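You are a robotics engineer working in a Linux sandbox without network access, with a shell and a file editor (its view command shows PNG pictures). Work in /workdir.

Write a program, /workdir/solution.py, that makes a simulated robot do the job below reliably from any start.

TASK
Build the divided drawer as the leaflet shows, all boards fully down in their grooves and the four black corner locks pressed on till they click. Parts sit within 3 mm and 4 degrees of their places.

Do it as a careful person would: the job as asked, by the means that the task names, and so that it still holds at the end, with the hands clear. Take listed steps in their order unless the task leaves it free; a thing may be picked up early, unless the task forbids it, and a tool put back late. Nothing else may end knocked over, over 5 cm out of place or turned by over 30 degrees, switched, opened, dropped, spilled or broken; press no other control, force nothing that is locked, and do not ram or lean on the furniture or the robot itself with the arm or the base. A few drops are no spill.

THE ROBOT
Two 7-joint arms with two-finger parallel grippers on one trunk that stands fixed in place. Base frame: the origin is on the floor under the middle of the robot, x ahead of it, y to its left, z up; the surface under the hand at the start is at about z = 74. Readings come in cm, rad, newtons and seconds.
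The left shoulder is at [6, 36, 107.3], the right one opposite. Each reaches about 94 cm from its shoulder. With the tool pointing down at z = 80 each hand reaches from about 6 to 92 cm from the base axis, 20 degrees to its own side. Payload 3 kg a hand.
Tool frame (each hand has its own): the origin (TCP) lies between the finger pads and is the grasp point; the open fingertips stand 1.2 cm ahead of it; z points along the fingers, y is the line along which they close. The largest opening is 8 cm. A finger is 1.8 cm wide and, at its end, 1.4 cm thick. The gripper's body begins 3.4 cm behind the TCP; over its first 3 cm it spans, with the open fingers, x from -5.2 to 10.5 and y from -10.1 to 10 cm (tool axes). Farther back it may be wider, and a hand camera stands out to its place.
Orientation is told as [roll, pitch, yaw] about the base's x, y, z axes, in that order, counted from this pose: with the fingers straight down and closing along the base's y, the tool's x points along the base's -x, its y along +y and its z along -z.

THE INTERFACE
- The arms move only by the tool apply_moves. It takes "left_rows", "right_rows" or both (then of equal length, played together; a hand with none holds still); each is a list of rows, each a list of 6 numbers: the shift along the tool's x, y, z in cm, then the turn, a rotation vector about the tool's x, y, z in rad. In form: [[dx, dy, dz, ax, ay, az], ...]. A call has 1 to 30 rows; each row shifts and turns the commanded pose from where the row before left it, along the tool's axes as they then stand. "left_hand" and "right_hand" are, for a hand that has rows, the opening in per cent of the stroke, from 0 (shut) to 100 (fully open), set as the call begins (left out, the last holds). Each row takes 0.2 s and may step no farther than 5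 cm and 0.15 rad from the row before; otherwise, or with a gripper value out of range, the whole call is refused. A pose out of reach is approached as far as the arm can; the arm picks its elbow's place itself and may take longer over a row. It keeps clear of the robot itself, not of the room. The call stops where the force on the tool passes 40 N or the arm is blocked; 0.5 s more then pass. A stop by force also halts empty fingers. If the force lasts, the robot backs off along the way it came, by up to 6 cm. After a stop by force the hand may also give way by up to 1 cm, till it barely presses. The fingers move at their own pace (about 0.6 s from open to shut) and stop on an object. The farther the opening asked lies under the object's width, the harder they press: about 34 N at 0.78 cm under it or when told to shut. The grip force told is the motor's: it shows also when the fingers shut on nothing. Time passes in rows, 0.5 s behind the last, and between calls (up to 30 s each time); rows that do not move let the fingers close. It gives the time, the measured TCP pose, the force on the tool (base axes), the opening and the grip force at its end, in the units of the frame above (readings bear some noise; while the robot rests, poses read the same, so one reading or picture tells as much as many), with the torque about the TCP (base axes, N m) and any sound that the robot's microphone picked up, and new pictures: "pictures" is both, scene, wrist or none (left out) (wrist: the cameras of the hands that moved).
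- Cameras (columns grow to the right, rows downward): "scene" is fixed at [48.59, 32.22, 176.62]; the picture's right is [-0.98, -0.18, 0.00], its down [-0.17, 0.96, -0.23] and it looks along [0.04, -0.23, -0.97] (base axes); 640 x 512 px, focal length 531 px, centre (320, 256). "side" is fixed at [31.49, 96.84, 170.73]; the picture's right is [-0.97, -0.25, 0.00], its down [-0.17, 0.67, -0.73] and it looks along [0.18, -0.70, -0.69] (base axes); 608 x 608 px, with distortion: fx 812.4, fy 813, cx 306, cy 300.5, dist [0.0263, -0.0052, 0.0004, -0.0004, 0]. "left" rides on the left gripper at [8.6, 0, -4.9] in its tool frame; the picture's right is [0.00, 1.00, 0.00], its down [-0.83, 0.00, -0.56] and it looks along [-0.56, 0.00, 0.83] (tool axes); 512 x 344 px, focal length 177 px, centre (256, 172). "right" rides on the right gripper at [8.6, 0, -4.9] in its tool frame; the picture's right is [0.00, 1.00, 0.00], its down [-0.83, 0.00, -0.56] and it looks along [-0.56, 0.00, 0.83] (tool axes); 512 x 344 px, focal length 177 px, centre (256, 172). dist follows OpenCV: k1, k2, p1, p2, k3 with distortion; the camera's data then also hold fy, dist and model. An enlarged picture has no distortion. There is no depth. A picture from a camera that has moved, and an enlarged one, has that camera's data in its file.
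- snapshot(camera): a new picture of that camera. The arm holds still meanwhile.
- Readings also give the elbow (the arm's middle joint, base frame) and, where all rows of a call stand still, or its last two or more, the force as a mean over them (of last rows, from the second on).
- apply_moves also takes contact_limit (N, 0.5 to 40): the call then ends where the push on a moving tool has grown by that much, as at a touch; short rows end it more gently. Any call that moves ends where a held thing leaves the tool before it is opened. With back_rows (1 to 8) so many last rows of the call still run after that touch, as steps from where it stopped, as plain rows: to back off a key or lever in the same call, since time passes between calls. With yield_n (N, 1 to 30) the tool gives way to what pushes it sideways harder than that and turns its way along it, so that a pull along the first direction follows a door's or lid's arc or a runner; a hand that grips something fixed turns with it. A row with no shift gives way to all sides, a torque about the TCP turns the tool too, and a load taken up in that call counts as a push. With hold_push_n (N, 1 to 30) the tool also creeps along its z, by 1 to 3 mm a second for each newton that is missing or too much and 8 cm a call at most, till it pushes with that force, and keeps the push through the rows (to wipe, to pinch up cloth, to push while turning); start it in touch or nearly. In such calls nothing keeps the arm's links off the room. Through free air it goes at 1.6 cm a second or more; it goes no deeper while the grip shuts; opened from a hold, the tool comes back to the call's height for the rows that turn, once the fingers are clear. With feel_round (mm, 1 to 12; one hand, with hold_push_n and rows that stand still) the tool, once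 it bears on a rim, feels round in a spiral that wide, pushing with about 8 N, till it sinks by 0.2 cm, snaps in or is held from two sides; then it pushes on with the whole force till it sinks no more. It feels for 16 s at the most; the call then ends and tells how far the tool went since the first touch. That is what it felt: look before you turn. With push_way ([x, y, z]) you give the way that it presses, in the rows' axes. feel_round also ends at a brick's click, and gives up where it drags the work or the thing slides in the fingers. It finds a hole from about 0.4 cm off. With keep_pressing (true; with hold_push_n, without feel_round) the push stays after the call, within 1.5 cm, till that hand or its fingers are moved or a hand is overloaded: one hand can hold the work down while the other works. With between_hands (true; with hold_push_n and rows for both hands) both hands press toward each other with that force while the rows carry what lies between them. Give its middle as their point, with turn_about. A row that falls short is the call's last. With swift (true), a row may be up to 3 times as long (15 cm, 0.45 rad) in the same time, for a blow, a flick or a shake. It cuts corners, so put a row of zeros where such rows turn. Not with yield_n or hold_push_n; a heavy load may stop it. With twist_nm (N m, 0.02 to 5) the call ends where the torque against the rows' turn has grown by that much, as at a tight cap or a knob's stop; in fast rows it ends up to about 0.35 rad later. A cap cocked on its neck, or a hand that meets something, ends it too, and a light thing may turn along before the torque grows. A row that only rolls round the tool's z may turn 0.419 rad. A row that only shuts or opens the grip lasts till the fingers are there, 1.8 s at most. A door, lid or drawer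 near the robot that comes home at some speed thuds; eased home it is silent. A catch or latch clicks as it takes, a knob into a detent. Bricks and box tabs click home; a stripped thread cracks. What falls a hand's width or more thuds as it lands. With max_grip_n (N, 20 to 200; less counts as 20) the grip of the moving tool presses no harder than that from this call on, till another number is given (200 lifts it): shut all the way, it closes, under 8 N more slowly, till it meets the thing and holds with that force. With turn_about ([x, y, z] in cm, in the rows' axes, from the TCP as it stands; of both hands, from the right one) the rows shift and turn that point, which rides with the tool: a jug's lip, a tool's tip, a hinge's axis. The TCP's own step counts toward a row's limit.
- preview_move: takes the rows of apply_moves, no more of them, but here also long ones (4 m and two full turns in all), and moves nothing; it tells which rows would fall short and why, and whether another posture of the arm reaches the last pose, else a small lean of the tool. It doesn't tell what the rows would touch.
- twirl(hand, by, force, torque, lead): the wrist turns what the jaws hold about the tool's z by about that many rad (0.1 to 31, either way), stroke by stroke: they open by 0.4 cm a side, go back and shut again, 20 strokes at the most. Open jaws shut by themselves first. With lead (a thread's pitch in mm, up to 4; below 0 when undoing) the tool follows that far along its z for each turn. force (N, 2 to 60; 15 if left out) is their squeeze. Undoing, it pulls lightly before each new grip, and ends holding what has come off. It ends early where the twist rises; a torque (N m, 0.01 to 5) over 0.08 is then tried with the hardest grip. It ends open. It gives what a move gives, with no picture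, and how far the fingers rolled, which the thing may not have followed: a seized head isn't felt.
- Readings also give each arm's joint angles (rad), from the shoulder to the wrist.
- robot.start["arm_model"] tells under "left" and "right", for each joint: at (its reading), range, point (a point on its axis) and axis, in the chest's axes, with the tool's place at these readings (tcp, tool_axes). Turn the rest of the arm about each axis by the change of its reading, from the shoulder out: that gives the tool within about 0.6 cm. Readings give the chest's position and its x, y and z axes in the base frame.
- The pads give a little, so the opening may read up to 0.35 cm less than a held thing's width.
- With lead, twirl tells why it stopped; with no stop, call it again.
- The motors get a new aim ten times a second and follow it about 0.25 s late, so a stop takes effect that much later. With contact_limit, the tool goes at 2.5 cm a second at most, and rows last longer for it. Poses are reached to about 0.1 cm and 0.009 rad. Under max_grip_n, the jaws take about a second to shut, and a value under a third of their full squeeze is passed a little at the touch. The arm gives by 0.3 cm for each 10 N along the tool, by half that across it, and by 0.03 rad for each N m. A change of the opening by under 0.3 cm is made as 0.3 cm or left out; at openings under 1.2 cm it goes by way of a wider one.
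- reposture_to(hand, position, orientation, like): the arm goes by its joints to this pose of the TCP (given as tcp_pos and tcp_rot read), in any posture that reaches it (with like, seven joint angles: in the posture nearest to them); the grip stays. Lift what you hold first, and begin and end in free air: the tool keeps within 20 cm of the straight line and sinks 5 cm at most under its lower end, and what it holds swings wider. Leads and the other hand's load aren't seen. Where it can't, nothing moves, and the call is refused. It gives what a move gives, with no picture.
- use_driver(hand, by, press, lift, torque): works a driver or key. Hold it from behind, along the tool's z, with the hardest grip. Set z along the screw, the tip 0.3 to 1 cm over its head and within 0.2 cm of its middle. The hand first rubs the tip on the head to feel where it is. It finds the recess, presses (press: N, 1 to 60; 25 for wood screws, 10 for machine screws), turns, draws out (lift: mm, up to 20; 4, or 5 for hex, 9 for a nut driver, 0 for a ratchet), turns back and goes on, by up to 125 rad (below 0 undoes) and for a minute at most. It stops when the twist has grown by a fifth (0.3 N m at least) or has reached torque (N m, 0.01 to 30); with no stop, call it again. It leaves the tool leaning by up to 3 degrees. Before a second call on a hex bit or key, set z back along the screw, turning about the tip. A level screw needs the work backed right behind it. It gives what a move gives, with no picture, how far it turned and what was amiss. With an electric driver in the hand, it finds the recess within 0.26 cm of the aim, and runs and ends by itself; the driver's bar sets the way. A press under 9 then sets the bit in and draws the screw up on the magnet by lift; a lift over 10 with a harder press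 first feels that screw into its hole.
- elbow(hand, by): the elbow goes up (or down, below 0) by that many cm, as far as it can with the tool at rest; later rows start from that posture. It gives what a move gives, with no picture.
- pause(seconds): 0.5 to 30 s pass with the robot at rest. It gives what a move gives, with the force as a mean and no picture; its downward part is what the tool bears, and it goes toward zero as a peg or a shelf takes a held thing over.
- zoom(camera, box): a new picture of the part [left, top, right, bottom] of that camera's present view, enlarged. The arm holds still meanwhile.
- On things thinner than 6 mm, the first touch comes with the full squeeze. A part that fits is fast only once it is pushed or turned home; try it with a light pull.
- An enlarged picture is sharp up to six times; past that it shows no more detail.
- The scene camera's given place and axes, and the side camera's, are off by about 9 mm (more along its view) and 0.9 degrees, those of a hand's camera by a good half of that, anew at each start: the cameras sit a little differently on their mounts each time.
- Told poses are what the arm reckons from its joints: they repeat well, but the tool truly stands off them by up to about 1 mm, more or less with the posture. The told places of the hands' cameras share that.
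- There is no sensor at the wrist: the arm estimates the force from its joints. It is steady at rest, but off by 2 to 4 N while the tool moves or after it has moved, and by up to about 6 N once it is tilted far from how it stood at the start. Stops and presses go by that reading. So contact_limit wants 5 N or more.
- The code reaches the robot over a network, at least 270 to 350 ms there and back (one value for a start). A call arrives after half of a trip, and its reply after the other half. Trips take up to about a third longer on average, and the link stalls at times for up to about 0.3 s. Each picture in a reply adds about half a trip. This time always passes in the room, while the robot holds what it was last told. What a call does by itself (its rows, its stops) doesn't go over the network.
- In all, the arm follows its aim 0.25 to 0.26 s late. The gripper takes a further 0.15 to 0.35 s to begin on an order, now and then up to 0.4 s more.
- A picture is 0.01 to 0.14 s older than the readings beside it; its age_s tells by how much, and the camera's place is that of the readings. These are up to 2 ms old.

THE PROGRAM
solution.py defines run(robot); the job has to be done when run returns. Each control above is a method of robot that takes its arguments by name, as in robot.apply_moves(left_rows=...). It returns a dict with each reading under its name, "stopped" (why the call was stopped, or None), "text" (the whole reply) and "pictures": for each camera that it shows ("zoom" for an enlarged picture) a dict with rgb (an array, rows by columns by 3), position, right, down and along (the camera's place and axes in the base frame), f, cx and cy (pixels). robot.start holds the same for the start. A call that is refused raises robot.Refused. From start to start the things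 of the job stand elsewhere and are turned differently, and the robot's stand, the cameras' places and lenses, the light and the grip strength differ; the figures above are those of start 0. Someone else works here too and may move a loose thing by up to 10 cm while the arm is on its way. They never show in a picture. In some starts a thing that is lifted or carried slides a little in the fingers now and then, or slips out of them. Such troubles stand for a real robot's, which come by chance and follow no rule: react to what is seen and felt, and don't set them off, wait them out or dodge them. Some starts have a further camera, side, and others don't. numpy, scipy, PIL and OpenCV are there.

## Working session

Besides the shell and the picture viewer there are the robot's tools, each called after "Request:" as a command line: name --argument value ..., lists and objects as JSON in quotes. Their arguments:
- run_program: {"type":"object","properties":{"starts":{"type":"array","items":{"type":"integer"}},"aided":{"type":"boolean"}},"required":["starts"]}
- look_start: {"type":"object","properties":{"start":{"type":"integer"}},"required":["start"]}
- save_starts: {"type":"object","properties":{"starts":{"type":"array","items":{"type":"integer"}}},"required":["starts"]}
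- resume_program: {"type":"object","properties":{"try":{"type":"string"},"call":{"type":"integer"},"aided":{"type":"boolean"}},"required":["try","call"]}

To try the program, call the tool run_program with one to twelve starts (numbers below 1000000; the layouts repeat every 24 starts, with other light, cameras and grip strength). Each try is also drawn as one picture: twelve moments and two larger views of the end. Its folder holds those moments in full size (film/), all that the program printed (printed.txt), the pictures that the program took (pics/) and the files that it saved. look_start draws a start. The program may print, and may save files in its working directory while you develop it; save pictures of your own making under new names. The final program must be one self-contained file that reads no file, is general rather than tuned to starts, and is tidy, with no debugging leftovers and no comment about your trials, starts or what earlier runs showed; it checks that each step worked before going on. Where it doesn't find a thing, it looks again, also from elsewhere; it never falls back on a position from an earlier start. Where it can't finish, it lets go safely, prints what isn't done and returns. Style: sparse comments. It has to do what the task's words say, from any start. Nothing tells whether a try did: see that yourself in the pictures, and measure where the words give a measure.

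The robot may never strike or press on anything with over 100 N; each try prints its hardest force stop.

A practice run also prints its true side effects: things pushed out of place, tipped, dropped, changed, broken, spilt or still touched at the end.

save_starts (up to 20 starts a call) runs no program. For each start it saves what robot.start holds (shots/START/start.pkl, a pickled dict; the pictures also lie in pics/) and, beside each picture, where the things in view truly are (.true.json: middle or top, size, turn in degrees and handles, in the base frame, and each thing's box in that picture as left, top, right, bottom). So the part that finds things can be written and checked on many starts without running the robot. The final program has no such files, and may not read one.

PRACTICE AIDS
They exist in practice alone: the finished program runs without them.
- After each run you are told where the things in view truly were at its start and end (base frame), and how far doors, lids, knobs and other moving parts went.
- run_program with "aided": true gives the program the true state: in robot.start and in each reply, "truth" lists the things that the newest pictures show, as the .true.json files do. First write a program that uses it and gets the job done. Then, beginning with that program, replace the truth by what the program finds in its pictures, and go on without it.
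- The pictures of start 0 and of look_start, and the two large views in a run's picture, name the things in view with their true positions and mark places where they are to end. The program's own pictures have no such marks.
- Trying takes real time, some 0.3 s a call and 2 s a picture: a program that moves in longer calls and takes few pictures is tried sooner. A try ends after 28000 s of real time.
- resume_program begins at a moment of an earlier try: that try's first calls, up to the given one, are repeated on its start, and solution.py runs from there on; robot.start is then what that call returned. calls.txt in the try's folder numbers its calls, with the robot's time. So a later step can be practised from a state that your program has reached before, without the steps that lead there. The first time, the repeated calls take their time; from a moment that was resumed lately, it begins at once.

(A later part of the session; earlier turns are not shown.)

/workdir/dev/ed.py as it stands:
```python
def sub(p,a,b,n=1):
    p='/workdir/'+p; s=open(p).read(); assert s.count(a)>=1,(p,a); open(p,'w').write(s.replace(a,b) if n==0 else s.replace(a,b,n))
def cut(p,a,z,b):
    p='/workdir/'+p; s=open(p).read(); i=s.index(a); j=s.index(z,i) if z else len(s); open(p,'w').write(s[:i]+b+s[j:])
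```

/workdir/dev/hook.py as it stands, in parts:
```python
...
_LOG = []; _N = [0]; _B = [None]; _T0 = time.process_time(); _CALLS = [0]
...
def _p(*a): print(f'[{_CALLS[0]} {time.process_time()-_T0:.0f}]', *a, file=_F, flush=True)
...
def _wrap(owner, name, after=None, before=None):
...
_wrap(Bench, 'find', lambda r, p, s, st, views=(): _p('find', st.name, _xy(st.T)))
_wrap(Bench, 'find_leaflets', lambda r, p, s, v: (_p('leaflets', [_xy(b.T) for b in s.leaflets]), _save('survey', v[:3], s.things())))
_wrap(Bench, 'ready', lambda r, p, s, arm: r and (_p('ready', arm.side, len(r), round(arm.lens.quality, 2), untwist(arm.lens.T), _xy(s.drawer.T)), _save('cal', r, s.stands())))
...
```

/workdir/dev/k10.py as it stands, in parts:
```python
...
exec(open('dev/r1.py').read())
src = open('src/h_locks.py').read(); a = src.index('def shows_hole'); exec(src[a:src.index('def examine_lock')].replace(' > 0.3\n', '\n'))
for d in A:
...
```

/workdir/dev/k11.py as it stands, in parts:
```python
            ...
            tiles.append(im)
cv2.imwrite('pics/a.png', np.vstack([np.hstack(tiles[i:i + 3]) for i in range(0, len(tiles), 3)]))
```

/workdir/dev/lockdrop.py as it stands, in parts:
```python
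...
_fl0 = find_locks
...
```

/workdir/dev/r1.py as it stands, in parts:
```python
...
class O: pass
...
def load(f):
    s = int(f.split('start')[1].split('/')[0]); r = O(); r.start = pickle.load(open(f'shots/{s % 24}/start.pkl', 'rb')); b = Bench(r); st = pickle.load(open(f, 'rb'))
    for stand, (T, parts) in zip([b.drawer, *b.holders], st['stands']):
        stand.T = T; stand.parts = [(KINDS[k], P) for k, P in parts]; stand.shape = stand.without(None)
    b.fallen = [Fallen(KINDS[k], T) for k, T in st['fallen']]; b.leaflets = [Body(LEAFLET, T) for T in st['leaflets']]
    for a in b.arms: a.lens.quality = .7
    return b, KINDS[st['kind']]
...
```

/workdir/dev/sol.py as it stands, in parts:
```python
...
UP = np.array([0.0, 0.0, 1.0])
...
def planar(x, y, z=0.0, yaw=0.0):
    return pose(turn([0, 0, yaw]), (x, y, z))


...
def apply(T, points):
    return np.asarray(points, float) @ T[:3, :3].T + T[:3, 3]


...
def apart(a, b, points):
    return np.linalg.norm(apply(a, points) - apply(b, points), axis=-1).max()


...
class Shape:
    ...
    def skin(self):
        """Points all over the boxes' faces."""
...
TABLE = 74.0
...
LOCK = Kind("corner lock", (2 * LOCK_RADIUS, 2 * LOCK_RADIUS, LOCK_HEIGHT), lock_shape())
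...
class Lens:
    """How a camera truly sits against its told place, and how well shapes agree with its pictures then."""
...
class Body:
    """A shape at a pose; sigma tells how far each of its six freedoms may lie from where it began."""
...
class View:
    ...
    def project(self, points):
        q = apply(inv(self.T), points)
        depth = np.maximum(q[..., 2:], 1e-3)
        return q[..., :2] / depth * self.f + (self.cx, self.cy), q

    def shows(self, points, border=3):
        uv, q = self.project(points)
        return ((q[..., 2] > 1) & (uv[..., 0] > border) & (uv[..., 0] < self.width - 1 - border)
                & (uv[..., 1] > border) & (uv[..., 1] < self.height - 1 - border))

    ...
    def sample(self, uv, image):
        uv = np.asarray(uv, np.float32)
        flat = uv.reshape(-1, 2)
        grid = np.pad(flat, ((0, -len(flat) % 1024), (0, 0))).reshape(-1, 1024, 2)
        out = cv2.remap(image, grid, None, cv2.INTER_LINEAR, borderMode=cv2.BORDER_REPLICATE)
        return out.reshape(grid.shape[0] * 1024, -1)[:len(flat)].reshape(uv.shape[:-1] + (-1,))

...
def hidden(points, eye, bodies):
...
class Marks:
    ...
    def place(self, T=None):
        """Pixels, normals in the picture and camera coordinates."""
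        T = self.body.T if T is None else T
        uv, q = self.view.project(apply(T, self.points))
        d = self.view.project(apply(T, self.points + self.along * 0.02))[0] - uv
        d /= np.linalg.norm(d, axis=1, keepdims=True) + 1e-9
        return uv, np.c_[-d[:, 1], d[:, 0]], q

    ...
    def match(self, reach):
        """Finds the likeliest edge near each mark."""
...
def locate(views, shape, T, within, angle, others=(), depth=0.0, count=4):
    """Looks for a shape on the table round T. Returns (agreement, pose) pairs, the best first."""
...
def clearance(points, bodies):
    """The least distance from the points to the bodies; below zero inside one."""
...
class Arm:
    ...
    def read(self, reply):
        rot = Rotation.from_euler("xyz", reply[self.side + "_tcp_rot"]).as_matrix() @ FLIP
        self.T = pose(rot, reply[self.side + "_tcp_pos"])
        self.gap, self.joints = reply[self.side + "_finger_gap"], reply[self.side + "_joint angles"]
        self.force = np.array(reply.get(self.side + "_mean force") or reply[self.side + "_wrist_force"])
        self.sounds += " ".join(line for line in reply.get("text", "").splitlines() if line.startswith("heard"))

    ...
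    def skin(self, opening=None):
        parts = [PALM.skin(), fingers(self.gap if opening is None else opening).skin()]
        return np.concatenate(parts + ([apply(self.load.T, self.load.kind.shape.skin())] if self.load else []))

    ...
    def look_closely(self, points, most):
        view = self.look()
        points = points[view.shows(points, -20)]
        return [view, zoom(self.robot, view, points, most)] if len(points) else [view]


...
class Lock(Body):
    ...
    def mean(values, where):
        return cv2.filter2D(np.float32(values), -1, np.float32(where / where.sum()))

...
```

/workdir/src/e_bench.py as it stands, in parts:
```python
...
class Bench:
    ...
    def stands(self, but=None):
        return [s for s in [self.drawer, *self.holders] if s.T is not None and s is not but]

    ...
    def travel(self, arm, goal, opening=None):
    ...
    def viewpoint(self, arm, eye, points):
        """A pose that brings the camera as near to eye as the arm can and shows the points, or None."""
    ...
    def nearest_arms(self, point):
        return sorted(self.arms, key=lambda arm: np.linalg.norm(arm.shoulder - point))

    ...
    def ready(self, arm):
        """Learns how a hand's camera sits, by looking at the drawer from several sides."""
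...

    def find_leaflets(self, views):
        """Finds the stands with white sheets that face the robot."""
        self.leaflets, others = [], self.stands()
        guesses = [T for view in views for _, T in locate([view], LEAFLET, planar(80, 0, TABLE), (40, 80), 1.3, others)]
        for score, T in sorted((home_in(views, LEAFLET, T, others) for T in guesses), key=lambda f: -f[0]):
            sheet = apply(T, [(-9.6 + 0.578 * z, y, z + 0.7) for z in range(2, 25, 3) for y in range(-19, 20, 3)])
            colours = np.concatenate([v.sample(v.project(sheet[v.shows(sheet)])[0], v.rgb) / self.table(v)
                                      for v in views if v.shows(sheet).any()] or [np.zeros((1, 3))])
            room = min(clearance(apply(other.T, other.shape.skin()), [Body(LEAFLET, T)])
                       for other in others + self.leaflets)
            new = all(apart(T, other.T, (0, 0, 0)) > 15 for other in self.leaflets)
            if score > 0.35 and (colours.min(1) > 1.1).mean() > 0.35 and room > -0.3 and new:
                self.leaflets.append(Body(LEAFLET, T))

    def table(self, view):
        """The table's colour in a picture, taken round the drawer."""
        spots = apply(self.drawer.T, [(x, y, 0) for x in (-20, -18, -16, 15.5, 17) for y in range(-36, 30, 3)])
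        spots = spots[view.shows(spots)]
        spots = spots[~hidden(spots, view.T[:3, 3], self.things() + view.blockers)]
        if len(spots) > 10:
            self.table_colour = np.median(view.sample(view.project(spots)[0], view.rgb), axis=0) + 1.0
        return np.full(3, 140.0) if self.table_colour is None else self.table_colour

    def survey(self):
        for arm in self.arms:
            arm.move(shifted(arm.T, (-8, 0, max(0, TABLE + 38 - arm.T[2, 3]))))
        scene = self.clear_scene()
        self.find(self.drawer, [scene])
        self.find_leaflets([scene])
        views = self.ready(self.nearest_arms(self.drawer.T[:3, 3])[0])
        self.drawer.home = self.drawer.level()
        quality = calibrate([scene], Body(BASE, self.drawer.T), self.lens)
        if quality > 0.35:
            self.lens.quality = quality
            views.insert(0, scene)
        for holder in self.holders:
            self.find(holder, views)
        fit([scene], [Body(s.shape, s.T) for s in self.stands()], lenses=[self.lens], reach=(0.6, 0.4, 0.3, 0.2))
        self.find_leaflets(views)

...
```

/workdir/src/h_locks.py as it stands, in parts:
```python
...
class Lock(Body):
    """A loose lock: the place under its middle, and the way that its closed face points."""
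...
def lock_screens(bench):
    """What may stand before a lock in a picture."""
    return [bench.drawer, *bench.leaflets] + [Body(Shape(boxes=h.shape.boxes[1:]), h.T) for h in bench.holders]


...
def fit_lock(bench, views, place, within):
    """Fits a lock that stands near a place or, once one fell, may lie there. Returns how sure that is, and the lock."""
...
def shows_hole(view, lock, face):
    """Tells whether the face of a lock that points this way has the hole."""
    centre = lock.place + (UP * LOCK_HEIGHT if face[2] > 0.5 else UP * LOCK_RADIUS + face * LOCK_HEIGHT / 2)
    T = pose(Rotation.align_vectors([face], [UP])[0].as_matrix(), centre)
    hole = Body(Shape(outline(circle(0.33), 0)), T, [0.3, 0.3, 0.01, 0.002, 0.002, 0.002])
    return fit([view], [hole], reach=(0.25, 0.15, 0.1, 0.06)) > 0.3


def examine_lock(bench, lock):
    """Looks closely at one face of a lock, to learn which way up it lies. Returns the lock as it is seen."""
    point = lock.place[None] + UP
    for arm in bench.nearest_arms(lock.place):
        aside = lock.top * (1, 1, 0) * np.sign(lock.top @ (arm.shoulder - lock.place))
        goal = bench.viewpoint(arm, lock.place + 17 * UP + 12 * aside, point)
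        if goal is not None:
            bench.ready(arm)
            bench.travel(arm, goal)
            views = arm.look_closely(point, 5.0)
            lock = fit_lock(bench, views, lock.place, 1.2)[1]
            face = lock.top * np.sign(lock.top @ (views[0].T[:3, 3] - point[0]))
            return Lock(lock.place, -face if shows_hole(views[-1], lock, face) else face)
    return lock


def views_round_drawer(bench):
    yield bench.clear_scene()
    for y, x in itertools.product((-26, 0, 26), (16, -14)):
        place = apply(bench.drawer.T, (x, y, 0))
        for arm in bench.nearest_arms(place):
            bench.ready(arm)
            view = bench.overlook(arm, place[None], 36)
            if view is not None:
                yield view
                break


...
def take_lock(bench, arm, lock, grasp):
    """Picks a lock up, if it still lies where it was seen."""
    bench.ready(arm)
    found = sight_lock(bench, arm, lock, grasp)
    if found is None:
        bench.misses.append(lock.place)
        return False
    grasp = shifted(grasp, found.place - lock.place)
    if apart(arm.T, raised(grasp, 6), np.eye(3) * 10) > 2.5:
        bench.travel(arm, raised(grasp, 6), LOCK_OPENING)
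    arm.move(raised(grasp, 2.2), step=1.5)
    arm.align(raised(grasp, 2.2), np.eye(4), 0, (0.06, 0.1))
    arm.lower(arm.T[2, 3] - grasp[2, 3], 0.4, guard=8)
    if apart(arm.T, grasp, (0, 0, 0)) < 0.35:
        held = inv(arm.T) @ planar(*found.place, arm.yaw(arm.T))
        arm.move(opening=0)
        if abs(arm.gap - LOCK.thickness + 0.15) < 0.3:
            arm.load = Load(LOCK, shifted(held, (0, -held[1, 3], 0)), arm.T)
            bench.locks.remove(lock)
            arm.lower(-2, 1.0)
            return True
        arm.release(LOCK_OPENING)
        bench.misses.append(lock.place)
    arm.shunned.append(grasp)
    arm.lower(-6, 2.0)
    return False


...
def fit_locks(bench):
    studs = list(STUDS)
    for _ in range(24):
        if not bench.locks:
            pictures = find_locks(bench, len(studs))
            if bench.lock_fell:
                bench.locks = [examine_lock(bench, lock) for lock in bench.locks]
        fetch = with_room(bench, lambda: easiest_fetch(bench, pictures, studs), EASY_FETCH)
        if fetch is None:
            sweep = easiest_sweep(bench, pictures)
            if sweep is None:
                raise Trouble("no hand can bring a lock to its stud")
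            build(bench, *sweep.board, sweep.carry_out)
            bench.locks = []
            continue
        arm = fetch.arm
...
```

```bash
cd /workdir; cat > dev/l2.py <<'E'
import pickle, glob, numpy as np, collections
runs = collections.defaultdict(list)
for f in glob.glob('dev/leaf*.pkl'):
    for d, lay, score, T, room, cs in pickle.load(open(f, 'rb')):
        c = np.concatenate(cs or [np.zeros((1, 3))]); m = c.min(1)
        ink = np.mean(np.concatenate([x.mean(1) < 0.75 * np.percentile(x.mean(1), 70) for x in cs] or [[0]]))
        runs[lay, d].append((score, T[:2, 3], room, (m > 1.1).mean(), ink, np.percentile(m, 80)))
best = []
for (lay, d), c in sorted(runs.items()):
    c.sort(key=lambda r: -r[0]); b = c[0]; best.append((b[0], b[3], b[4], b[5]))
    for o in c[1:]:
        if o[0] > .45 and o[2] > -.3 and (abs(o[1][0] - b[1][0]) > 20 or abs(o[1][1] - b[1][1]) > 41): print(lay, d[5:], 'other', np.round(o[0], 2), o[1].round(), np.round(o[3:], 2))
best = np.array(best); print(len(best), 'true: min', best.min(0).round(2), 'max', best.max(0).round(2), sorted({l for l, d in runs}))
E
python3 dev/l2.py
```

```text
1 043_start145 other 0.69 [109. -70.] [0.56 0.34 1.31]
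9 049_start153 other 0.47 [114. -32.] [0.61 0.2  1.36]
15 027_start15 other 0.68 [109. -70.] [0.64 0.31 1.41]
17 027_start17 other 0.58 [ 96. -30.] [0.24 0.11 1.1 ]
17 046_start305 other 0.51 [49. 70.] [0.02 0.01 0.47]
59 true: min [0.67 0.38 0.32 1.2 ] max [0.84 0.57 0.43 1.39] [0, 1, 2, 3, 4, 6, 7, 8, 9, 10, 11, 12, 13, 14, 15, 16, 17, 20, 21, 22, 23]
```

```bash
cd /workdir; python3 - <<'E'
exec(open('dev/ed.py').read())
cut('src/e_bench.py', '    def find_leaflets(self, views):', '    def table(self, view):', '''    def shows_print(self, views, T):
        """Tells whether a leaflet at this pose would be seen as white paper with dark print."""
        sheet = apply(T, [(-9.6 + 0.578 * z, y, z + 0.7) for z in range(2, 25) for y in range(-19, 20)])
        marks = [np.zeros((1, 2))]
        for view in views:
            if view.shows(sheet).any():
                colour = view.sample(view.project(sheet[view.shows(sheet)])[0], view.rgb) / self.table(view)
                marks.append(np.c_[colour.min(1) > 1.1, colour.mean(1) < 0.75 * np.percentile(colour.mean(1), 70)])
        return np.concatenate(marks).mean(0).min() > 0.23

    def find_leaflets(self, views):
        """Finds the stands with printed sheets that face the robot."""
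        self.leaflets, others = [], self.stands()
        guesses = [T for view in views for _, T in locate([view], LEAFLET, planar(80, 0, TABLE), (40, 80), 1.3, others)]
        for score, T in sorted((home_in(views, LEAFLET, T, others) for T in guesses), key=lambda f: -f[0]):
            room = min(clearance(apply(other.T, other.shape.skin()), [Body(LEAFLET, T)])
                       for other in others + self.leaflets)
            new = all(apart(T, other.T, (0, 0, 0)) > 15 for other in self.leaflets)
            if score > 0.4 and room > -0.3 and new and self.shows_print(views, T):
                self.leaflets.append(Body(LEAFLET, T))

''')
E
cat > dev/l3.py <<'E'
import sys; A = sys.argv[1:]; __name__ = 'lib'
exec(open('dev/r1.py').read())
import re, os
for d in A:
    L = pickle.load(open(d + '/log.pkl', 'rb')); s = int(d.split('start')[1]); r = O(); r.start = pickle.load(open(f'shots/{s % 24}/start.pkl', 'rb')); b = Bench(r)
    if L[0]['cam'] != 'scene' or L[1]['stands'][0] is None: continue
    b.drawer.T = L[1]['stands'][0]; v = View(L[0], b.lens); b.find_leaflets([v])
    old = [l for l in open(d + '/trace.txt') if 'leaflets' in l]
    olds = [[(round(float(x)), round(float(y))) for x, y in re.findall(r"\((-?[\d.]+),(-?[\d.]+),", l)] for l in old[:2]]
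    new = [tuple(l.T[:2, 3].round().astype(int).tolist()) for l in b.leaflets]
    if len(new) != 1 or new != olds[0]: print(s % 24, d[5:], new, olds, [round(home_in([v], LEAFLET, l.T, b.stands())[0], 2) for l in b.leaflets], flush=True)
E
(timeout 570 python3 dev/l3.py $(cat /tmp/part_aa) &  timeout 570 python3 dev/l3.py $(cat /tmp/part_ab); wait) | sort -n
```

```text
1 021_start1 [(99, 1)] [[(100, 1)], [(98, 0)]] [0.52]
1 026_start1 [(99, 1)] [[(100, 1)], [(98, 0)]] [0.52]
1 027_start1 [(99, 1)] [[(100, 1)], [(98, 0)]] [0.52]
4 027_start4 [(83, -34)] [[(83, -33)], [(81, -35)]] [0.64]
8 031_start104 [(90, 25)] [[(90, 26)], [(88, 25)]] [0.56]
10 049_start154 [(91, 4)] [[(91, 4), (44, -45)], [(93, 4), (45, -59)]] [0.75]
11 031_start107 [] [[(78, 45)], [(75, 44)]] []
13 021_start13 [(88, -5)] [[(87, -5)], [(89, -5)]] [0.64]
13 027_start13 [(88, -5)] [[(87, -5)], [(89, -6)]] [0.64]
```

```bash
cd /workdir; for s in 153 155 156; do echo == $s; grep -E "FELL|EXAMINE|TURN|truth|take_lock|press_lock|RESCUE|LOST|STUCK" runs/049_start$s/trace.txt | sed -E 's/^\[([0-9]+) [0-9]+\]/\1/' | cut -c1-170 | head -50; done
```

```text
== 153
254 take_lock True 2.11
259 FELL spot [ 33.6 -53.3  74. ] lean 46 [([32.8, -49.0, 74.6], 0), ([30.5, -57.9, 74.6], 0)]
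273 EXAMINE [ 30.6 -57.9  74. ] [-0.  0.  1.] -> [-0.  0.  1.]
273    truth corner lock [30.5, -57.9, 74.6] yaw -129.0 tilt 0 ERR 0.12
276 EXAMINE [ 65.7 -47.4  74. ] [0. 0. 1.] -> [0. 0. 1.]
276    truth corner lock [65.7, -47.3, 74.6] yaw 14.0 tilt 0 ERR 0.12
279 EXAMINE [ 32.9 -49.1  74. ] [0. 0. 1.] -> [-0. -0.  1.]
279    truth corner lock [32.8, -49.0, 74.6] yaw -32.0 tilt 0 ERR 0.1
282 EXAMINE [ 54.1 -67.   74. ] [-0. -0.  1.] -> [-0. -0.  1.]
282    truth corner lock [54.0, -67.0, 74.6] yaw 105.0 tilt 0 ERR 0.13
289 take_lock True 2.11
294 FELL spot [ 29.6 -53.3  74. ] lean 46 [([32.8, -49.0, 74.6], 0), ([54.0, -67.0, 74.6], 0)]
352 EXAMINE [ 65.7 -47.4  74. ] [0. 0. 1.] -> [-0. -0.  1.]
352    truth corner lock [65.7, -47.3, 74.6] yaw 14.0 tilt 0 ERR 0.14
355 EXAMINE [ 32.9 -49.1  74. ] [0. 0. 1.] -> [0. 0. 1.]
355    truth corner lock [32.8, -49.0, 74.6] yaw -32.0 tilt 0 ERR 0.1
358 EXAMINE [ 54.1 -67.   74. ] [-0. -0.  1.] -> [-0.  0.  1.]
358    truth corner lock [54.0, -67.0, 74.6] yaw 105.0 tilt 0 ERR 0.12
365 take_lock True 2.11
374 press_lock True
381 take_lock True 2.07
394 press_lock True
402 take_lock True 2.11
412 press_lock True
479 EXAMINE [ 56.1 -49.5  74. ] [ 0. -0.  1.] -> [-0.08 -1.   -0.  ]
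479    truth corner lock [59.5, -45.3, 80.9] yaw 71.0 tilt 0 ERR 8.67
479 TURN right tilts 0.5 -0.45 put [ 31.5 -53.8  75.6] cost 7.8
484 take_lock True 1.78
556 EXAMINE [ 47.9 -62.1  74.5] [0. 0. 1.] -> [-0. -0.  1.]
556    truth corner lock [36.9, -45.1, 80.9] yaw -39.0 tilt 0 ERR 20.79
565 take_lock False 3.78
629 EXAMINE [ 31.4 -47.9  74. ] [ 0.99 -0.14  0.  ] -> [ 0.99 -0.14  0.  ]
629    truth corner lock [36.9, -45.1, 80.9] yaw -39.0 tilt 0 ERR 8.73
629 TURN NONE
629 TURN NONE
629 TURN right tilts -0.1 0.8 put [29.  -8.6 75.7] cost 28.9
629 TURN right tilts -0.1 0.8 put [30.3 -8.5 75.7] cost 30.2
629 TURN right tilts -0.1 0.8 put [31.2 -8.5 75.7] cost 30.2
638 TURN right tilts -0.1 0.8 put [29.  -8.4 75.7] cost 29.1
644 take_lock False 3.8
712 EXAMINE [ 59.8 -15.1  74. ] [1.   0.02 0.  ] -> [ 0.02 -1.   -0.  ]
712    truth corner lock [61.2, -17.3, 80.9] yaw -33.0 tilt 0 ERR 6.65
712 TURN right tilts 0.5 0.8 put [29.  -8.4 75.7] cost 26.8
712 TURN right tilts 0.5 0.8 put [29.1 -8.4 75.7] cost 26.8
712 TURN right tilts 0.5 0.8 put [29.1 -8.4 75.7] cost 26.8
712 TURN right tilts 0.5 0.8 put [28.1 -8.4 75.7] cost 26.8
712 TURN right tilts 0.5 0.8 put [ 23.  -12.5  75.7] cost 26.8
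712 TURN right tilts 0.5 0.8 put [30.4 -8.4 75.7] cost 26.8
712 TURN right tilts 0.5 0.8 put [31.2 -8.5 75.7] cost 26.9
719 take_lock True 1.78
== 155
22 LOST front (37.23,35.95,82.53,46.18) lower g
31    truth drawer front [35.4, 35.2, 77.6] yaw -134.0 tilt 0 ERR 0.21
31 RESCUE right hold [ 4.9 -0.   4.7] z [ 0.32 -0.   -0.95] tool z [ 0.23  0.23 -0.95] lean 0.0 open 3.1 cost 0.9
247 take_lock True 2.09
252 FELL spot [59.  -7.7 74. ] lean 46 [([70.4, -17.3, 75.1], 90), ([71.4, -24.4, 74.6], 0)]
265 EXAMINE [86.9 18.9 74. ] [-0.  0.  1.] -> [0. 0. 1.]
265    truth corner lock [87.1, 18.8, 74.6] yaw -2.0 tilt 0 ERR 0.28
272 EXAMINE [84.7 -9.7 74. ] [0. 0. 1.] -> [-0.  0.  1.]
272    truth corner lock [84.8, -9.8, 74.6] yaw -45.0 tilt 0 ERR 0.15
275 EXAMINE [ 70.3 -17.2  74. ] [0.45 0.89 0.  ] -> [0.47 0.88 0.01]
275    truth corner lock [70.4, -17.3, 75.1] yaw 153.0 tilt 90 ERR 0.42
278 EXAMINE [ 71.3 -24.3  74. ] [ 0. -0.  1.] -> [ 0. -0.  1.]
278    truth corner lock [71.4, -24.4, 74.6] yaw 140.0 tilt 0 ERR 0.11
278 TURN right tilts 0.5 -0.45 put [ 70.1 -17.8  75.6] cost -0.8
285 take_lock True 2.11
301 EXAMINE [87.  18.9 74. ] [-0.  0.  1.] -> [ 0. -0.  1.]
301    truth corner lock [87.1, 18.8, 74.6] yaw -2.0 tilt 0 ERR 0.24
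308 EXAMINE [84.7 -9.7 74. ] [0. 0. 1.] -> [-0.  0.  1.]
308    truth corner lock [84.8, -9.8, 74.6] yaw -45.0 tilt 0 ERR 0.15
311 EXAMINE [ 70.  -18.2  74. ] [ 0. -0.  1.] -> [0. 0. 1.]
311    truth corner lock [70.1, -18.3, 74.6] yaw 100.0 tilt 0 ERR 0.11
314 EXAMINE [ 71.3 -24.3  74. ] [ 0. -0.  1.] -> [-0. -0.  1.]
314    truth corner lock [71.4, -24.4, 74.6] yaw 140.0 tilt 0 ERR 0.11
326 take_lock True 2.08
339 press_lock True
349 take_lock True 2.05
362 press_lock True
369 take_lock True 2.08
380 press_lock True
400 take_lock True 2.07
412 press_lock True
== 156
235 take_lock True 2.09
249 press_lock True
260 take_lock True 2.05
271 press_lock True
278 take_lock True 2.09
291 press_lock True
303 take_lock True 2.09
309 FELL spot [ 54.  -12.1  74. ] lean 54 [([84.0, -10.2, 80.9], 0), ([61.4, 17.6, 80.9], 0)]
319 EXAMINE [ 77.4 -15.8  74. ] [0. 0. 1.] -> [ 0. -0.  1.]
319    truth corner lock [84.0, -10.2, 80.9] yaw 56.0 tilt 0 ERR 10.82
323 take_lock False 3.88
332 EXAMINE [ 77.4 -15.9  74. ] [0. 0. 1.] -> [-1.  -0.1 -0. ]
332    truth corner lock [84.0, -10.2, 80.9] yaw 56.0 tilt 0 ERR 10.7
332 TURN NONE
332 TURN NONE
332 TURN NONE
332 TURN NONE
332 TURN NONE
332 TURN NONE
332 RESCUE sweep ['(77.93,-16.47,74.00,0.00)'] NONE
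```

```bash
cd /workdir; sed -i 's/if score > 0.4 and room > -0.3 and new and self.shows_print/if score > 0.35 and room > -0.3 and new and self.shows_print/' src/e_bench.py; python3 dev/l3.py runs/031_start107 runs/049_start154; cat > dev/l4.py <<'E'
import sys; A = sys.argv[1:]; __name__ = 'lib'
exec(open('dev/r1.py').read())
for d in A:
    L = pickle.load(open(d + '/log.pkl', 'rb')); s = int(d.split('start')[1]); r = O(); r.start = pickle.load(open(f'shots/{s % 24}/start.pkl', 'rb')); b = Bench(r)
    if L[0]['cam'] != 'scene' or L[1]['stands'][0] is None: continue
    b.drawer.T = L[1]['stands'][0]; v = View(L[0], b.lens); others = b.stands()
    g = sorted((home_in([v], LEAFLET, T, others) for _, T in locate([v], LEAFLET, planar(80, 0, TABLE), (40, 80), 1.3, others)), key=lambda f: -f[0])
    score, T = g[0]
    sheet = apply(T, [(-9.6 + 0.578 * z, y, z + 0.7) for z in range(2, 25) for y in range(-19, 20)])
    colour = v.sample(v.project(sheet[v.shows(sheet)])[0], v.rgb) / b.table(v)
    print(s % 24, s, round(score, 2), T[:2, 3].round(), round(v.shows(sheet).mean(), 2), round((colour.min(1) > 1.1).mean(), 2), round((colour.mean(1) < .75 * np.percentile(colour.mean(1), 70)).mean(), 2), flush=True)
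E
(timeout 570 python3 dev/l4.py $(cat /tmp/part_aa) &  timeout 570 python3 dev/l4.py $(cat /tmp/part_ab); wait) > /tmp/l4.txt; sort -k3 -n /tmp/l4.txt | head -8; echo; awk '{print $NF, $0}' /tmp/l4.txt | sort -n | head -6; echo; awk '{print $(NF-1), $0}' /tmp/l4.txt | sort -n | head -4; grep -h "take_lock True" runs/0[34]*/trace.txt | awk '{print $NF}' | sort -n | uniq -c | tr '\n' ' '; grep -B1 EXAMINE runs/049_start15[356]/trace.txt | head -0; grep -h -B2 EXAMINE runs/049_start15[356]/trace.txt | grep fit_lock | awk '{print $(NF-1)}' | tr '\n' ' '
```

```text
11 031_start107 [] [[(78, 45)], [(75, 44)]] []
10 049_start154 [(91, 4)] [[(91, 4), (44, -45)], [(93, 4), (45, -59)]] [0.75]
21 141 0.45 [100.  -2.] 0.97 0.61 0.28
1 1 0.49 [99.  1.] 0.99 0.61 0.27
1 1 0.49 [99.  1.] 0.99 0.61 0.27
1 1 0.49 [99.  1.] 0.99 0.61 0.27
13 133 0.52 [ 89. -10.] 0.87 0.61 0.3
11 107 0.53 [78. 45.] 0.96 0.59 0.22
12 156 0.55 [100.  -0.] 1.0 0.61 0.28
20 92 0.55 [103. -13.] 0.98 0.61 0.3

0.22 11 107 0.53 [78. 45.] 0.96 0.59 0.22
0.27 1 1 0.49 [99.  1.] 0.99 0.61 0.27
0.27 1 1 0.49 [99.  1.] 0.99 0.61 0.27
0.27 1 1 0.49 [99.  1.] 0.99 0.61 0.27
0.27 12 12 0.72 [105.  -2.] 1.0 0.59 0.27
0.27 12 12 0.72 [105.  -2.] 1.0 0.59 0.27

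0.0 8 104 0.65 [48. 33.] 1.0 0.0 0.43
0.0 8 128 0.65 [47. 36.] 1.0 0.0 0.34
0.02 17 17 0.65 [ 79. -16.] 1.0 0.02 0.37
0.02 17 17 0.65 [ 79. -16.] 1.0 0.02 0.37
      2 1.78       2 2.02       1 2.03      13 2.04      13 2.05      15 2.06      18 2.07      22 2.08      25 2.09      18 2.1      17 2.11 0.5 0.44 0.4 0.46 0.45 0.39 0.43 0.0 0.0 0.0 0.47 0.0 0.0 0.0 0.0 0.0 0.0 0.2 0.41 0.5 0.58 0.54 0.4 0.51 0.53 0.54 0.0 0.0 
```

```bash
cd /workdir; python3 - <<'E'
exec(open('dev/ed.py').read())
cut('src/e_bench.py', '    def shows_print(self, views, T):', '    def table(self, view):', '''    def shows_print(self, views, T):
        """Tells whether a leaflet at this pose would be seen as white paper with dark print."""
        sheet = apply(T, [(-9.6 + 0.578 * z, y, z + 0.7) for z in range(2, 25) for y in range(-19, 20)])
        tones = [np.zeros((1, 2))]
        for view in views:
            if view.shows(sheet).any():
                colour = view.sample(view.project(sheet[view.shows(sheet)])[0], view.rgb) / self.table(view)
                tones.append(np.c_[colour.min(1) > 1.1, colour.mean(1) < 0.75 * np.percentile(colour.mean(1), 70)])
        white, dark = np.concatenate(tones).mean(0)
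        return white > 0.27 and dark > 0.16

    def find_leaflets(self, views, least):
        """Finds the stands with printed sheets that face the robot."""
        found, others = [], self.stands()
        guesses = [T for view in views for _, T in locate([view], LEAFLET, planar(80, 0, TABLE), (40, 80), 1.3, others)]
        for score, T in sorted((home_in(views, LEAFLET, T, others) for T in guesses), key=lambda f: -f[0]):
            room = min(clearance(apply(other.T, other.shape.skin()), [Body(LEAFLET, T)]) for other in others + found)
            new = all(apart(T, other.T, (0, 0, 0)) > 15 for other in found)
            if score > least and room > -0.3 and new and self.shows_print(views, T):
                found.append(Body(LEAFLET, T))
        self.leaflets = found or self.leaflets

''')
sub('src/e_bench.py', 'self.find_leaflets([scene])', 'self.find_leaflets([scene], 0.35)')
sub('src/e_bench.py', 'self.find_leaflets(views)', 'self.find_leaflets(views, 0.52)')
sub('dev/hook.py', "lambda r, p, s, v: (_p('leaflets'", "lambda r, p, s, v, least: (_p('leaflets'")
sub('dev/l3.py', 'b.find_leaflets([v])', 'b.find_leaflets([v], .35)')
cut('src/h_locks.py', 'def examine_lock(bench, lock):', 'def views_round_drawer', '''def examine_lock(bench, lock):
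    """Looks closely at one face of a lock, to learn which way up it lies. Returns None if it isn't there."""
    point = lock.place + UP
    for arm, side in itertools.product(bench.nearest_arms(point), (1, -1)):
        aside = side * lock.top * (1, 1, 0) * np.sign(lock.top @ (arm.shoulder - point))
        goal = bench.viewpoint(arm, point + 16 * UP + 12 * aside, point[None])
        if goal is not None and not hidden(point[None], (goal @ arm.eye.T)[:3, 3], lock_screens(bench)).any():
            bench.ready(arm)
            bench.travel(arm, goal)
            views = arm.look_closely(point[None], 5.0)
            score, found = fit_lock(bench, views, lock.place, 1.2)
            if score < 0.4 * arm.lens.quality:
                bench.misses.append(lock.place)
                return None
            face = found.top * np.sign(found.top @ (views[0].T[:3, 3] - point))
            return Lock(found.place, -face if shows_hole(views[-1], found, face) else face)
    return lock


''')
sub('src/h_locks.py', '''                bench.locks = [examine_lock(bench, lock) for lock in bench.locks]
''', '''                bench.locks = list(filter(None, (examine_lock(bench, lock) for lock in bench.locks)))
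                if not bench.locks:
                    continue
''')
sub('src/h_locks.py', 'if abs(arm.gap - LOCK.thickness + 0.15) < 0.3:', 'if abs(arm.gap - LOCK.thickness + 0.1) < 0.24:')
E
cat > dev/lockflip.py <<'E'

# ======================= makes the program turn one lock upside down, then lets it right it (aided)
import random
_RND = random.Random(); _FAKE = {}
_ex = examine_lock
def _near(c):
    tr = _LOG[-1]['truth']; tr = tr['things'] if isinstance(tr, dict) else tr or []
    return min((t for t in tr if 'lock' in t['name']), key=lambda t: np.linalg.norm(np.array(t['centre']) - c), default=None)
def examine_lock(bench, lock):
    r = _ex(bench, lock); t = _near(lock.place)
    _p('EXAMINE', lock.place.round(1), lock.top.round(1), '->', r and r.top.round(1), 'true', t and (t['centre'], t['tilt']))
    if r is None or t is None or _FAKE['left'] <= 0: return r
    if t['tilt'] > 135: _FAKE['left'] = 0
    elif t['tilt'] > 45: _FAKE['left'] -= 1; _FAKE['call'] = True; return Lock(r.place, -r.top)
    elif not _FAKE.get('call') and min(np.linalg.norm(a.shoulder - r.place) for a in bench.arms) < 80: _FAKE['left'] -= 1; _FAKE['call'] = True; return Lock(r.place, -UP)
    return r
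_fl1 = fit_locks; _fl0 = find_locks
def find_locks(bench, n):
    _FAKE['call'] = _FAKE.get('lying', False); _FAKE['lying'] = True; return _fl0(bench, n)
def fit_locks(bench):
    bench.lock_fell = True; _FAKE['left'] = 2; _fl1(bench)
_wrap(_G, 'easiest_turn', lambda r, p, b, pics, l: _p('TURN', *((r.arm.side, 'tilts', round(float(np.arctan2(r.grasp[2, 0], -r.grasp[2, 2])), 2), round(float(np.arctan2(r.put[2, 0], -r.put[2, 2])), 2), 'put', r.put[:3, 3].round(1), 'cost', round(r.cost, 1)) if r else ['NONE'])))
E
dev/build.sh hook.py lockflip.py; python3 dev/l3.py runs/031_start107 runs/049_start154
```

```text
2663 solution.py
10 049_start154 [(91, 4)] [[(91, 4), (44, -45)], [(93, 4), (45, -59)]] [0.75]
```

Request:
run_program --starts '[154,157,158,159]' --aided true

```text
start 154: the program ran to its end; ended at 3039 s after 1656 calls; force stops 0; side effects: none; picture: runs/050_start154/film.png
truly, at the start (base frame, cm): drawer front middle [53.9, 30.2, 77.6], turned -178.0 degrees; drawer back middle [54.1, 24.6, 77.2], turned -178.0 degrees; long divider middle [54.3, 20.9, 76.8], turned 2.0 degrees; long divider middle [54.4, 17.5, 76.8], turned 2.0 degrees; long divider middle [54.0, -24.1, 76.8], turned -2.0 degrees; short divider middle [53.9, -27.6, 76.8], turned -2.0 degrees; short divider middle [53.8, -31.1, 76.8], turned -2.0 degrees; short divider middle [53.6, -34.6, 76.8], turned -2.0 degrees; corner lock middle [41.0, -20.1, 74.6], turned -139.0 degrees; corner lock middle [37.7, -31.9, 74.6], turned -121.0 degrees; corner lock middle [73.6, -35.6, 74.6], turned 41.0 degrees; corner lock middle [67.0, -19.2, 74.6], turned -87.0 degrees; wide board holder middle [54.2, 23.4, 74.9], turned -88.0 degrees; narrow board holder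 middle [53.8, -29.4, 74.9], turned -92.0 degrees; blue valve middle [68.0, -43.5, 76.7], turned -90.0 degrees; drawer base middle [58.2, -1.4, 77.4], turned -90.0 degrees
truly, at the end (base frame, cm): drawer front middle [48.5, -1.4, 77.1], turned -90.0 degrees; drawer back middle [73.5, -1.4, 77.5], turned -90.0 degrees; long divider middle [61.7, -1.4, 77.1], turned 90.0 degrees; long divider middle [56.1, -1.4, 77.1], turned -90.0 degrees; long divider middle [67.3, -1.4, 77.1], turned -90.0 degrees; short divider middle [61.7, -8.0, 77.1], turned 0.0 degrees; short divider middle [61.7, -1.4, 77.1], turned 0.0 degrees; short divider middle [61.7, 5.2, 77.1], turned 0.0 degrees; corner lock middle [73.5, 12.7, 80.9], turned -24.0 degrees; corner lock middle [51.0, -15.2, 80.9], turned -7.0 degrees; corner lock middle [73.6, -15.3, 80.9], turned 16.0 degrees; corner lock middle [74.0, 21.1, 74.6], turned 108.0 degrees
truly, parts that move: jack crank turns from 0 (shut) to 5400 (open) degrees: -0 at the start, -0 to -0 on the way, -0 at the end
Not done: the locks don't click onto their studs. Parts not fitted: {'corner lock': 1}

start 157: the program ran to its end; ended at 937 s after 415 calls; force stops 0; side effects: none; picture: runs/050_start157/film.png
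truly, at the start (base frame, cm): drawer front middle [57.5, 35.2, 77.6], turned -180.0 degrees; drawer back middle [57.5, 29.5, 77.2], turned -180.0 degrees; long divider middle [57.5, 25.8, 76.8], turned 0.0 degrees; long divider middle [57.5, 22.4, 76.8], turned 0.0 degrees; long divider middle [53.3, -16.1, 76.8], turned 0.0 degrees; short divider middle [53.3, -19.6, 76.8], turned 0.0 degrees; short divider middle [53.2, -23.1, 76.8], turned 0.0 degrees; short divider middle [53.2, -26.6, 76.8], turned 0.0 degrees; corner lock middle [37.6, -33.0, 74.6], turned -18.0 degrees; corner lock middle [34.2, -26.1, 74.6], turned 70.0 degrees; corner lock middle [73.3, -26.9, 74.6], turned -110.0 degrees; corner lock middle [66.8, -30.4, 74.6], turned 158.0 degrees; wide board holder middle [57.5, 28.3, 74.9], turned -90.0 degrees; blue valve middle [63.0, -38.5, 76.7], turned -90.0 degrees; red valve middle [71.0, -38.5, 76.7], turned -90.0 degrees; blue valve middle [63.0, -44.5, 76.7], turned -90.0 degrees
truly, at the end (base frame, cm): drawer front middle [39.6, 3.5, 77.1], turned -90.0 degrees; drawer back middle [64.5, 3.4, 77.5], turned -90.0 degrees; long divider middle [52.6, 3.4, 77.1], turned -90.0 degrees; long divider middle [47.0, 3.5, 77.1], turned -90.0 degrees; long divider middle [58.2, 3.4, 77.1], turned 90.0 degrees; short divider middle [52.7, 10.0, 77.1], turned 0.0 degrees; short divider middle [52.5, -3.2, 77.1], turned 0.0 degrees; short divider middle [52.6, 3.4, 77.1], turned 0.0 degrees; corner lock middle [64.4, -10.5, 80.9], turned -43.0 degrees; corner lock middle [64.5, 17.5, 80.9], turned 101.0 degrees; corner lock middle [41.9, 17.3, 80.9], turned -129.0 degrees; corner lock middle [41.8, -10.3, 80.9], turned -141.0 degrees
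truly, parts that move: jack crank turns from 0 (shut) to 5400 (open) degrees: -0 at the start, -0 to -0 on the way, -0 at the end

start 158: the program ran to its end; ended at 897 s after 379 calls; force stops 0; side effects: none; picture: runs/050_start158/film.png
truly, at the start (base frame, cm): drawer front middle [53.2, 30.2, 77.6], turned 180.0 degrees; drawer back middle [53.2, 24.6, 77.2], turned 180.0 degrees; long divider middle [53.2, 20.9, 76.8], turned 0.0 degrees; long divider middle [53.2, 17.5, 76.8], turned 0.0 degrees; long divider middle [47.9, -24.1, 76.8], turned 5.0 degrees; short divider middle [48.3, -27.6, 76.8], turned 5.0 degrees; short divider middle [48.6, -31.1, 76.8], turned 5.0 degrees; short divider middle [48.9, -34.6, 76.8], turned 5.0 degrees; corner lock middle [28.1, -19.1, 74.6], turned 121.0 degrees; corner lock middle [31.0, -10.7, 74.6], turned -54.0 degrees; corner lock middle [31.5, -33.5, 74.6], turned 68.0 degrees; corner lock middle [29.9, -24.0, 74.6], turned 121.0 degrees; wide board holder middle [53.2, 23.4, 74.9], turned -90.0 degrees; narrow board holder middle [48.4, -29.4, 74.9], turned -85.0 degrees; drawer base middle [48.2, -1.4, 77.4], turned -90.0 degrees; drawer leaflet middle [76.5, -8.6, 87.3], turned -89.0 degrees
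truly, at the end (base frame, cm): drawer front middle [34.5, -1.5, 77.1], turned -90.0 degrees; drawer back middle [59.4, -1.4, 77.5], turned -90.0 degrees; long divider middle [47.5, -1.5, 77.1], turned 90.0 degrees; long divider middle [41.9, -1.5, 77.1], turned -90.0 degrees; long divider middle [53.1, -1.5, 77.1], turned 90.0 degrees; short divider middle [47.5, -8.0, 77.1], turned 0.0 degrees; short divider middle [47.6, -1.5, 77.1], turned 0.0 degrees; short divider middle [47.5, 5.1, 77.1], turned 0.0 degrees; corner lock middle [36.7, 12.3, 80.9], turned -113.0 degrees; corner lock middle [59.4, -15.4, 80.9], turned 137.0 degrees; corner lock middle [36.8, -15.3, 80.9], turned -154.0 degrees; corner lock middle [59.3, 12.6, 80.9], turned -120.0 degrees
truly, parts that move: jack crank turns from 0 (shut) to 5400 (open) degrees: -0 at the start, -0 to -0 on the way, -0 at the end

start 159: the program ran to its end; ended at 2969 s after 1600 calls; force stops 0; side effects: none; picture: runs/050_start159/film.png
truly, at the start (base frame, cm): drawer front middle [58.6, 35.7, 77.6], turned -179.0 degrees; drawer back middle [58.7, 30.0, 77.2], turned -179.0 degrees; long divider middle [58.7, 26.3, 76.8], turned 1.0 degrees; long divider middle [58.8, 22.9, 76.8], turned 1.0 degrees; long divider middle [62.2, -16.1, 76.8], turned 2.0 degrees; short divider middle [62.4, -19.6, 76.8], turned 2.0 degrees; short divider middle [62.5, -23.1, 76.8], turned 2.0 degrees; short divider middle [62.6, -26.6, 76.8], turned 2.0 degrees; corner lock middle [45.5, -8.1, 74.6], turned -57.0 degrees; corner lock middle [43.8, -21.1, 74.6], turned 128.0 degrees; corner lock middle [48.3, -31.8, 74.6], turned 170.0 degrees; corner lock middle [78.1, -27.0, 74.6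], turned -74.0 degrees; narrow board holder middle [62.4, -21.3, 74.9], turned -88.0 degrees; drawer base middle [63.3, 3.6, 77.4], turned -90.0 degrees; wide board holder middle [58.7, 28.8, 74.9], turned -89.0 degrees; blue valve middle [73.0, -38.5, 76.7], turned -90.0 degrees
truly, at the end (base frame, cm): drawer front middle [53.3, 3.6, 77.1], turned -91.0 degrees; drawer back middle [78.2, 3.4, 77.5], turned -91.0 degrees; long divider middle [66.4, 3.5, 77.1], turned 89.0 degrees; long divider middle [60.8, 3.6, 77.1], turned -91.0 degrees; long divider middle [72.0, 3.4, 77.1], turned -91.0 degrees; short divider middle [66.3, -3.2, 77.1], turned -1.0 degrees; short divider middle [66.4, 3.5, 77.1], turned -1.0 degrees; short divider middle [66.4, 10.1, 77.1], turned 0.0 degrees; corner lock middle [45.5, -8.1, 74.6], turned -57.0 degrees; corner lock middle [78.4, 17.3, 80.9], turned -148.0 degrees; corner lock middle [78.1, -10.7, 80.9], turned 30.0 degrees; corner lock middle [48.5, -19.7, 74.6], turned -100.0 degrees
Not done: the locks don't click onto their studs. Parts not fitted: {'corner lock': 2}
```

```bash
cd /workdir; for s in 154 157 158 159; do echo == $s; grep -E "EXAMINE|TURN|take_lock|press_lock|RESCUE|LOST|STUCK|slid" runs/050_start$s/trace.txt | sed -E 's/^\[([0-9]+) [0-9]+\]/\1/; s/ +/ /g' | awk '/TURN/{if(p=="T")next; p="T"; print; next} {p=""; print}' | grep -vE "EXAMINE.*\[-? ?0\. -?0\. 1\.\] -> \[-? ?0\. -?0\. 1\.\] true .*, 0\)" | cut -c1-130 | head -32; done
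```

```text
== 154
203 slid 0.0 [ 0.065 -0.005 0.002 -0. -0.001 0.001]
224 TURN right tilts -0.45 0.8 put [38.9 17. 75.7] cost 0.0
231 take_lock True 2.08
248 EXAMINE [39.6 17. 74. ] [ 0.9 -0.5 -0. ] -> [-0.9 0.5 0. ] true ([39.3, 17.1, 75.1], 90)
260 TURN left tilts -0.1 -0.45 put [73.5 20.8 75.6] cost 19.8
269 slid -4.2 [ 4.134 0.051 0.014 -0.001 -0.001 0.003]
269 TURN left tilts 0.5 -0.45 put [73.6 20.9 75.6] cost 0.6
279 take_lock True 2.06
296 EXAMINE [73.9 20.5 74. ] [0. 0. 1.] -> [-0. 0. 1.] true ([73.7, 20.7, 74.6], 180)
318 take_lock True 2.02
368 press_lock False
379 take_lock True 2.1
391 press_lock True
401 take_lock True 2.08
414 press_lock True
421 take_lock True 2.12
433 press_lock True
444 take_lock True 2.12
501 press_lock False
512 take_lock True 2.12
568 press_lock False
579 take_lock True 2.1
631 press_lock False
642 take_lock True 2.12
701 press_lock False
713 take_lock True 2.1
773 press_lock False
784 take_lock True 2.12
840 press_lock False
851 take_lock True 2.12
902 press_lock False
913 take_lock True 2.12
== 157
208 slid 0.0 [ 0.105 -0.136 0.027 0.003 -0.001 0.002]
236 TURN right tilts 0.8 -0.45 put [ 72.9 -27.2 75.6] cost 0.1
244 take_lock True 2.02
259 EXAMINE [ 73.4 -26.9 74. ] [ 0.7 0.7 -0. ] -> [-0.7 -0.7 0. ] true ([73.3, -27.0, 75.1], 90)
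268 TURN right tilts 0.2 -0.45 put [ 73. -27.3 75.6] cost 19.4
275 take_lock True 2.05
290 EXAMINE [ 73.1 -27.6 74. ] [0. 0. 1.] -> [-0. 0. -1.] true ([72.9, -27.6, 74.6], 180)
299 TURN right tilts 0.8 -0.45 put [ 72.5 -27.9 75.6] cost 0.2
307 take_lock True 1.94
339 take_lock True 2.05
348 press_lock True
358 take_lock True 2.05
371 press_lock True
381 take_lock True 2.09
393 press_lock True
401 take_lock True 2.09
413 press_lock True
413 slid 0.0 [-0.079 -0.101 -0.185 -0.002 0.009 -0.002]
== 158
208 slid 0.0 [ 0.022 -0.08 0.02 0.001 0.001 0.003]
229 TURN right tilts 0.8 -0.45 put [29.5 20. 75.6] cost 0.1
236 take_lock True 2.01
253 EXAMINE [29.5 20.3 74. ] [ 0.1 -1. 0. ] -> [-0.1 1. -0. ] true ([29.5, 20.3, 75.1], 90)
265 TURN right tilts -0.45 0.5 put [37.4 21. 75.7] cost -0.4
272 take_lock True 2.07
309 take_lock True 2.07
320 press_lock True
327 take_lock True 2.11
341 press_lock True
348 take_lock True 2.11
357 press_lock True
364 take_lock True 2.07
377 press_lock True
377 slid 0.0 [ 0.01 -0.099 -0.037 -0.001 0.003 0.005]
== 159
209 slid 0.0 [ 0.127 0.053 -0.039 -0.001 0. -0.003]
230 TURN right tilts -0.45 0.8 put [43.8 22.1 75.7] cost 0.2
237 take_lock True 2.09
294 EXAMINE [43.9 21.5 74. ] [ 0.9 -0.4 0. ] -> [-0.9 0.4 0. ] true ([43.8, 21.5, 75.1], 85)
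294 TURN left tilts -0.1 -0.45 put [43.4 21.9 75.6] cost 19.8
303 slid -4.2 [ 3.848 -0.158 -0.039 0. -0. -0.01 ]
303 TURN left tilts 0.5 -0.45 put [43.4 21.9 75.6] cost 0.0
310 take_lock True 2.02
325 EXAMINE [43.7 22.4 74. ] [0. 0. 1.] -> [-0. -0. -1.] true ([43.8, 22.3, 74.6], 180)
337 TURN left tilts -0.45 0.8 put [ 47.4 -19. 75.7] cost -0.1
351 take_lock True 2.02
367 EXAMINE [ 47.5 -19.1 74. ] [ 0.7 0.8 -0. ] -> [-0.7 -0.7 -0. ] true ([47.6, -19.1, 75.1], 90)
376 TURN right tilts -0.45 0.5 put [ 47.8 -18.7 75.7] cost -0.8
384 take_lock True 2.05
405 EXAMINE [ 47.6 -19.2 74. ] [0. 0. 1.] -> [ 0. -0. 1.] true ([47.7, -19.3, 74.6], 180)
418 take_lock True 2.07
430 press_lock True
440 take_lock True 2.05
489 press_lock False
500 take_lock True 2.05
559 press_lock False
570 take_lock True 2.05
617 press_lock False
628 take_lock True 2.05
641 press_lock True
648 take_lock True 2.05
700 press_lock False
711 take_lock True 2.02
774 press_lock False
785 take_lock True 2.05
841 press_lock False
852 take_lock True 2.05
```

```bash
cd /workdir; cat > dev/k12.py <<'E'
import sys; A = sys.argv[1:]; __name__ = 'lib'
exec(open('dev/r1.py').read())
import re
S = []
for d in A:
    L = pickle.load(open(d + '/log.pkl', 'rb')); s = int(d.split('start')[1])
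    calls = {int(re.match(r'\[(\d+)', l).group(1)) for l in open(d + '/trace.txt') if 'EXAMINE' in l}
    for p in L:
        cam = p['cam']
        if cam == 'scene' or p['f'] < 450 or p['tool'][cam][3] is not None or (calls and p['call'] not in calls): continue
        lens = Lens(1, 1); lens.T = p['tool'][cam][2]; v = View(p, lens); tr = p['truth']; tr = tr['things'] if isinstance(tr, dict) else tr or []
        for t in tr:
            c = np.array(t['centre'])
            if 'lock' not in t['name'] or c[2] > 76 or np.linalg.norm(v.project(c)[0] - (v.width / 2, v.height / 2)) > 90: continue
            S.append(dict(p={k: p[k] for k in p if k not in ('truth',)}, lens=lens.T, c=c, tilt=t['tilt'], start=s, call=p['call']))
pickle.dump(S, open('dev/holes.pkl', 'wb')); print(len(S), Counter(round(s['tilt'] / 90) for s in S))
tiles = []; seen = Counter()
for s in S:
    key = (s['start'], round(s['tilt'] / 90)); seen[key] += 1
    if seen[key] > (1 if key[1] == 0 else 3): continue
    lens = Lens(1, 1); lens.T = s['lens']; v = View(s['p'], lens); u, q = v.project(s['c']); r = int(1.7 * v.f / q[2]); u = u.round().astype(int)
    im = cv2.getRectSubPix(v.rgb, (2 * r, 2 * r), (float(u[0]), float(u[1]))); im = cv2.resize((255 * (im[..., ::-1] / 255.) ** .6).astype('uint8'), (170, 170), interpolation=cv2.INTER_CUBIC)
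    cv2.putText(im, f"{s['start']}/{s['call']} {s['tilt']}", (2, 12), 0, .45, (0, 255, 255), 1); tiles.append(im)
tiles += [tiles[0] * 0] * (-len(tiles) % 8)
cv2.imwrite('pics/a.png', np.vstack([np.hstack(tiles[i:i + 8]) for i in range(0, len(tiles), 8)]))
E
python3 dev/k12.py runs/050_start15[4789] runs/049_start15[35] runs/045_start15[01] runs/046_start305
```

```text
113 Counter({0: 97, 1: 8, 2: 8})
```

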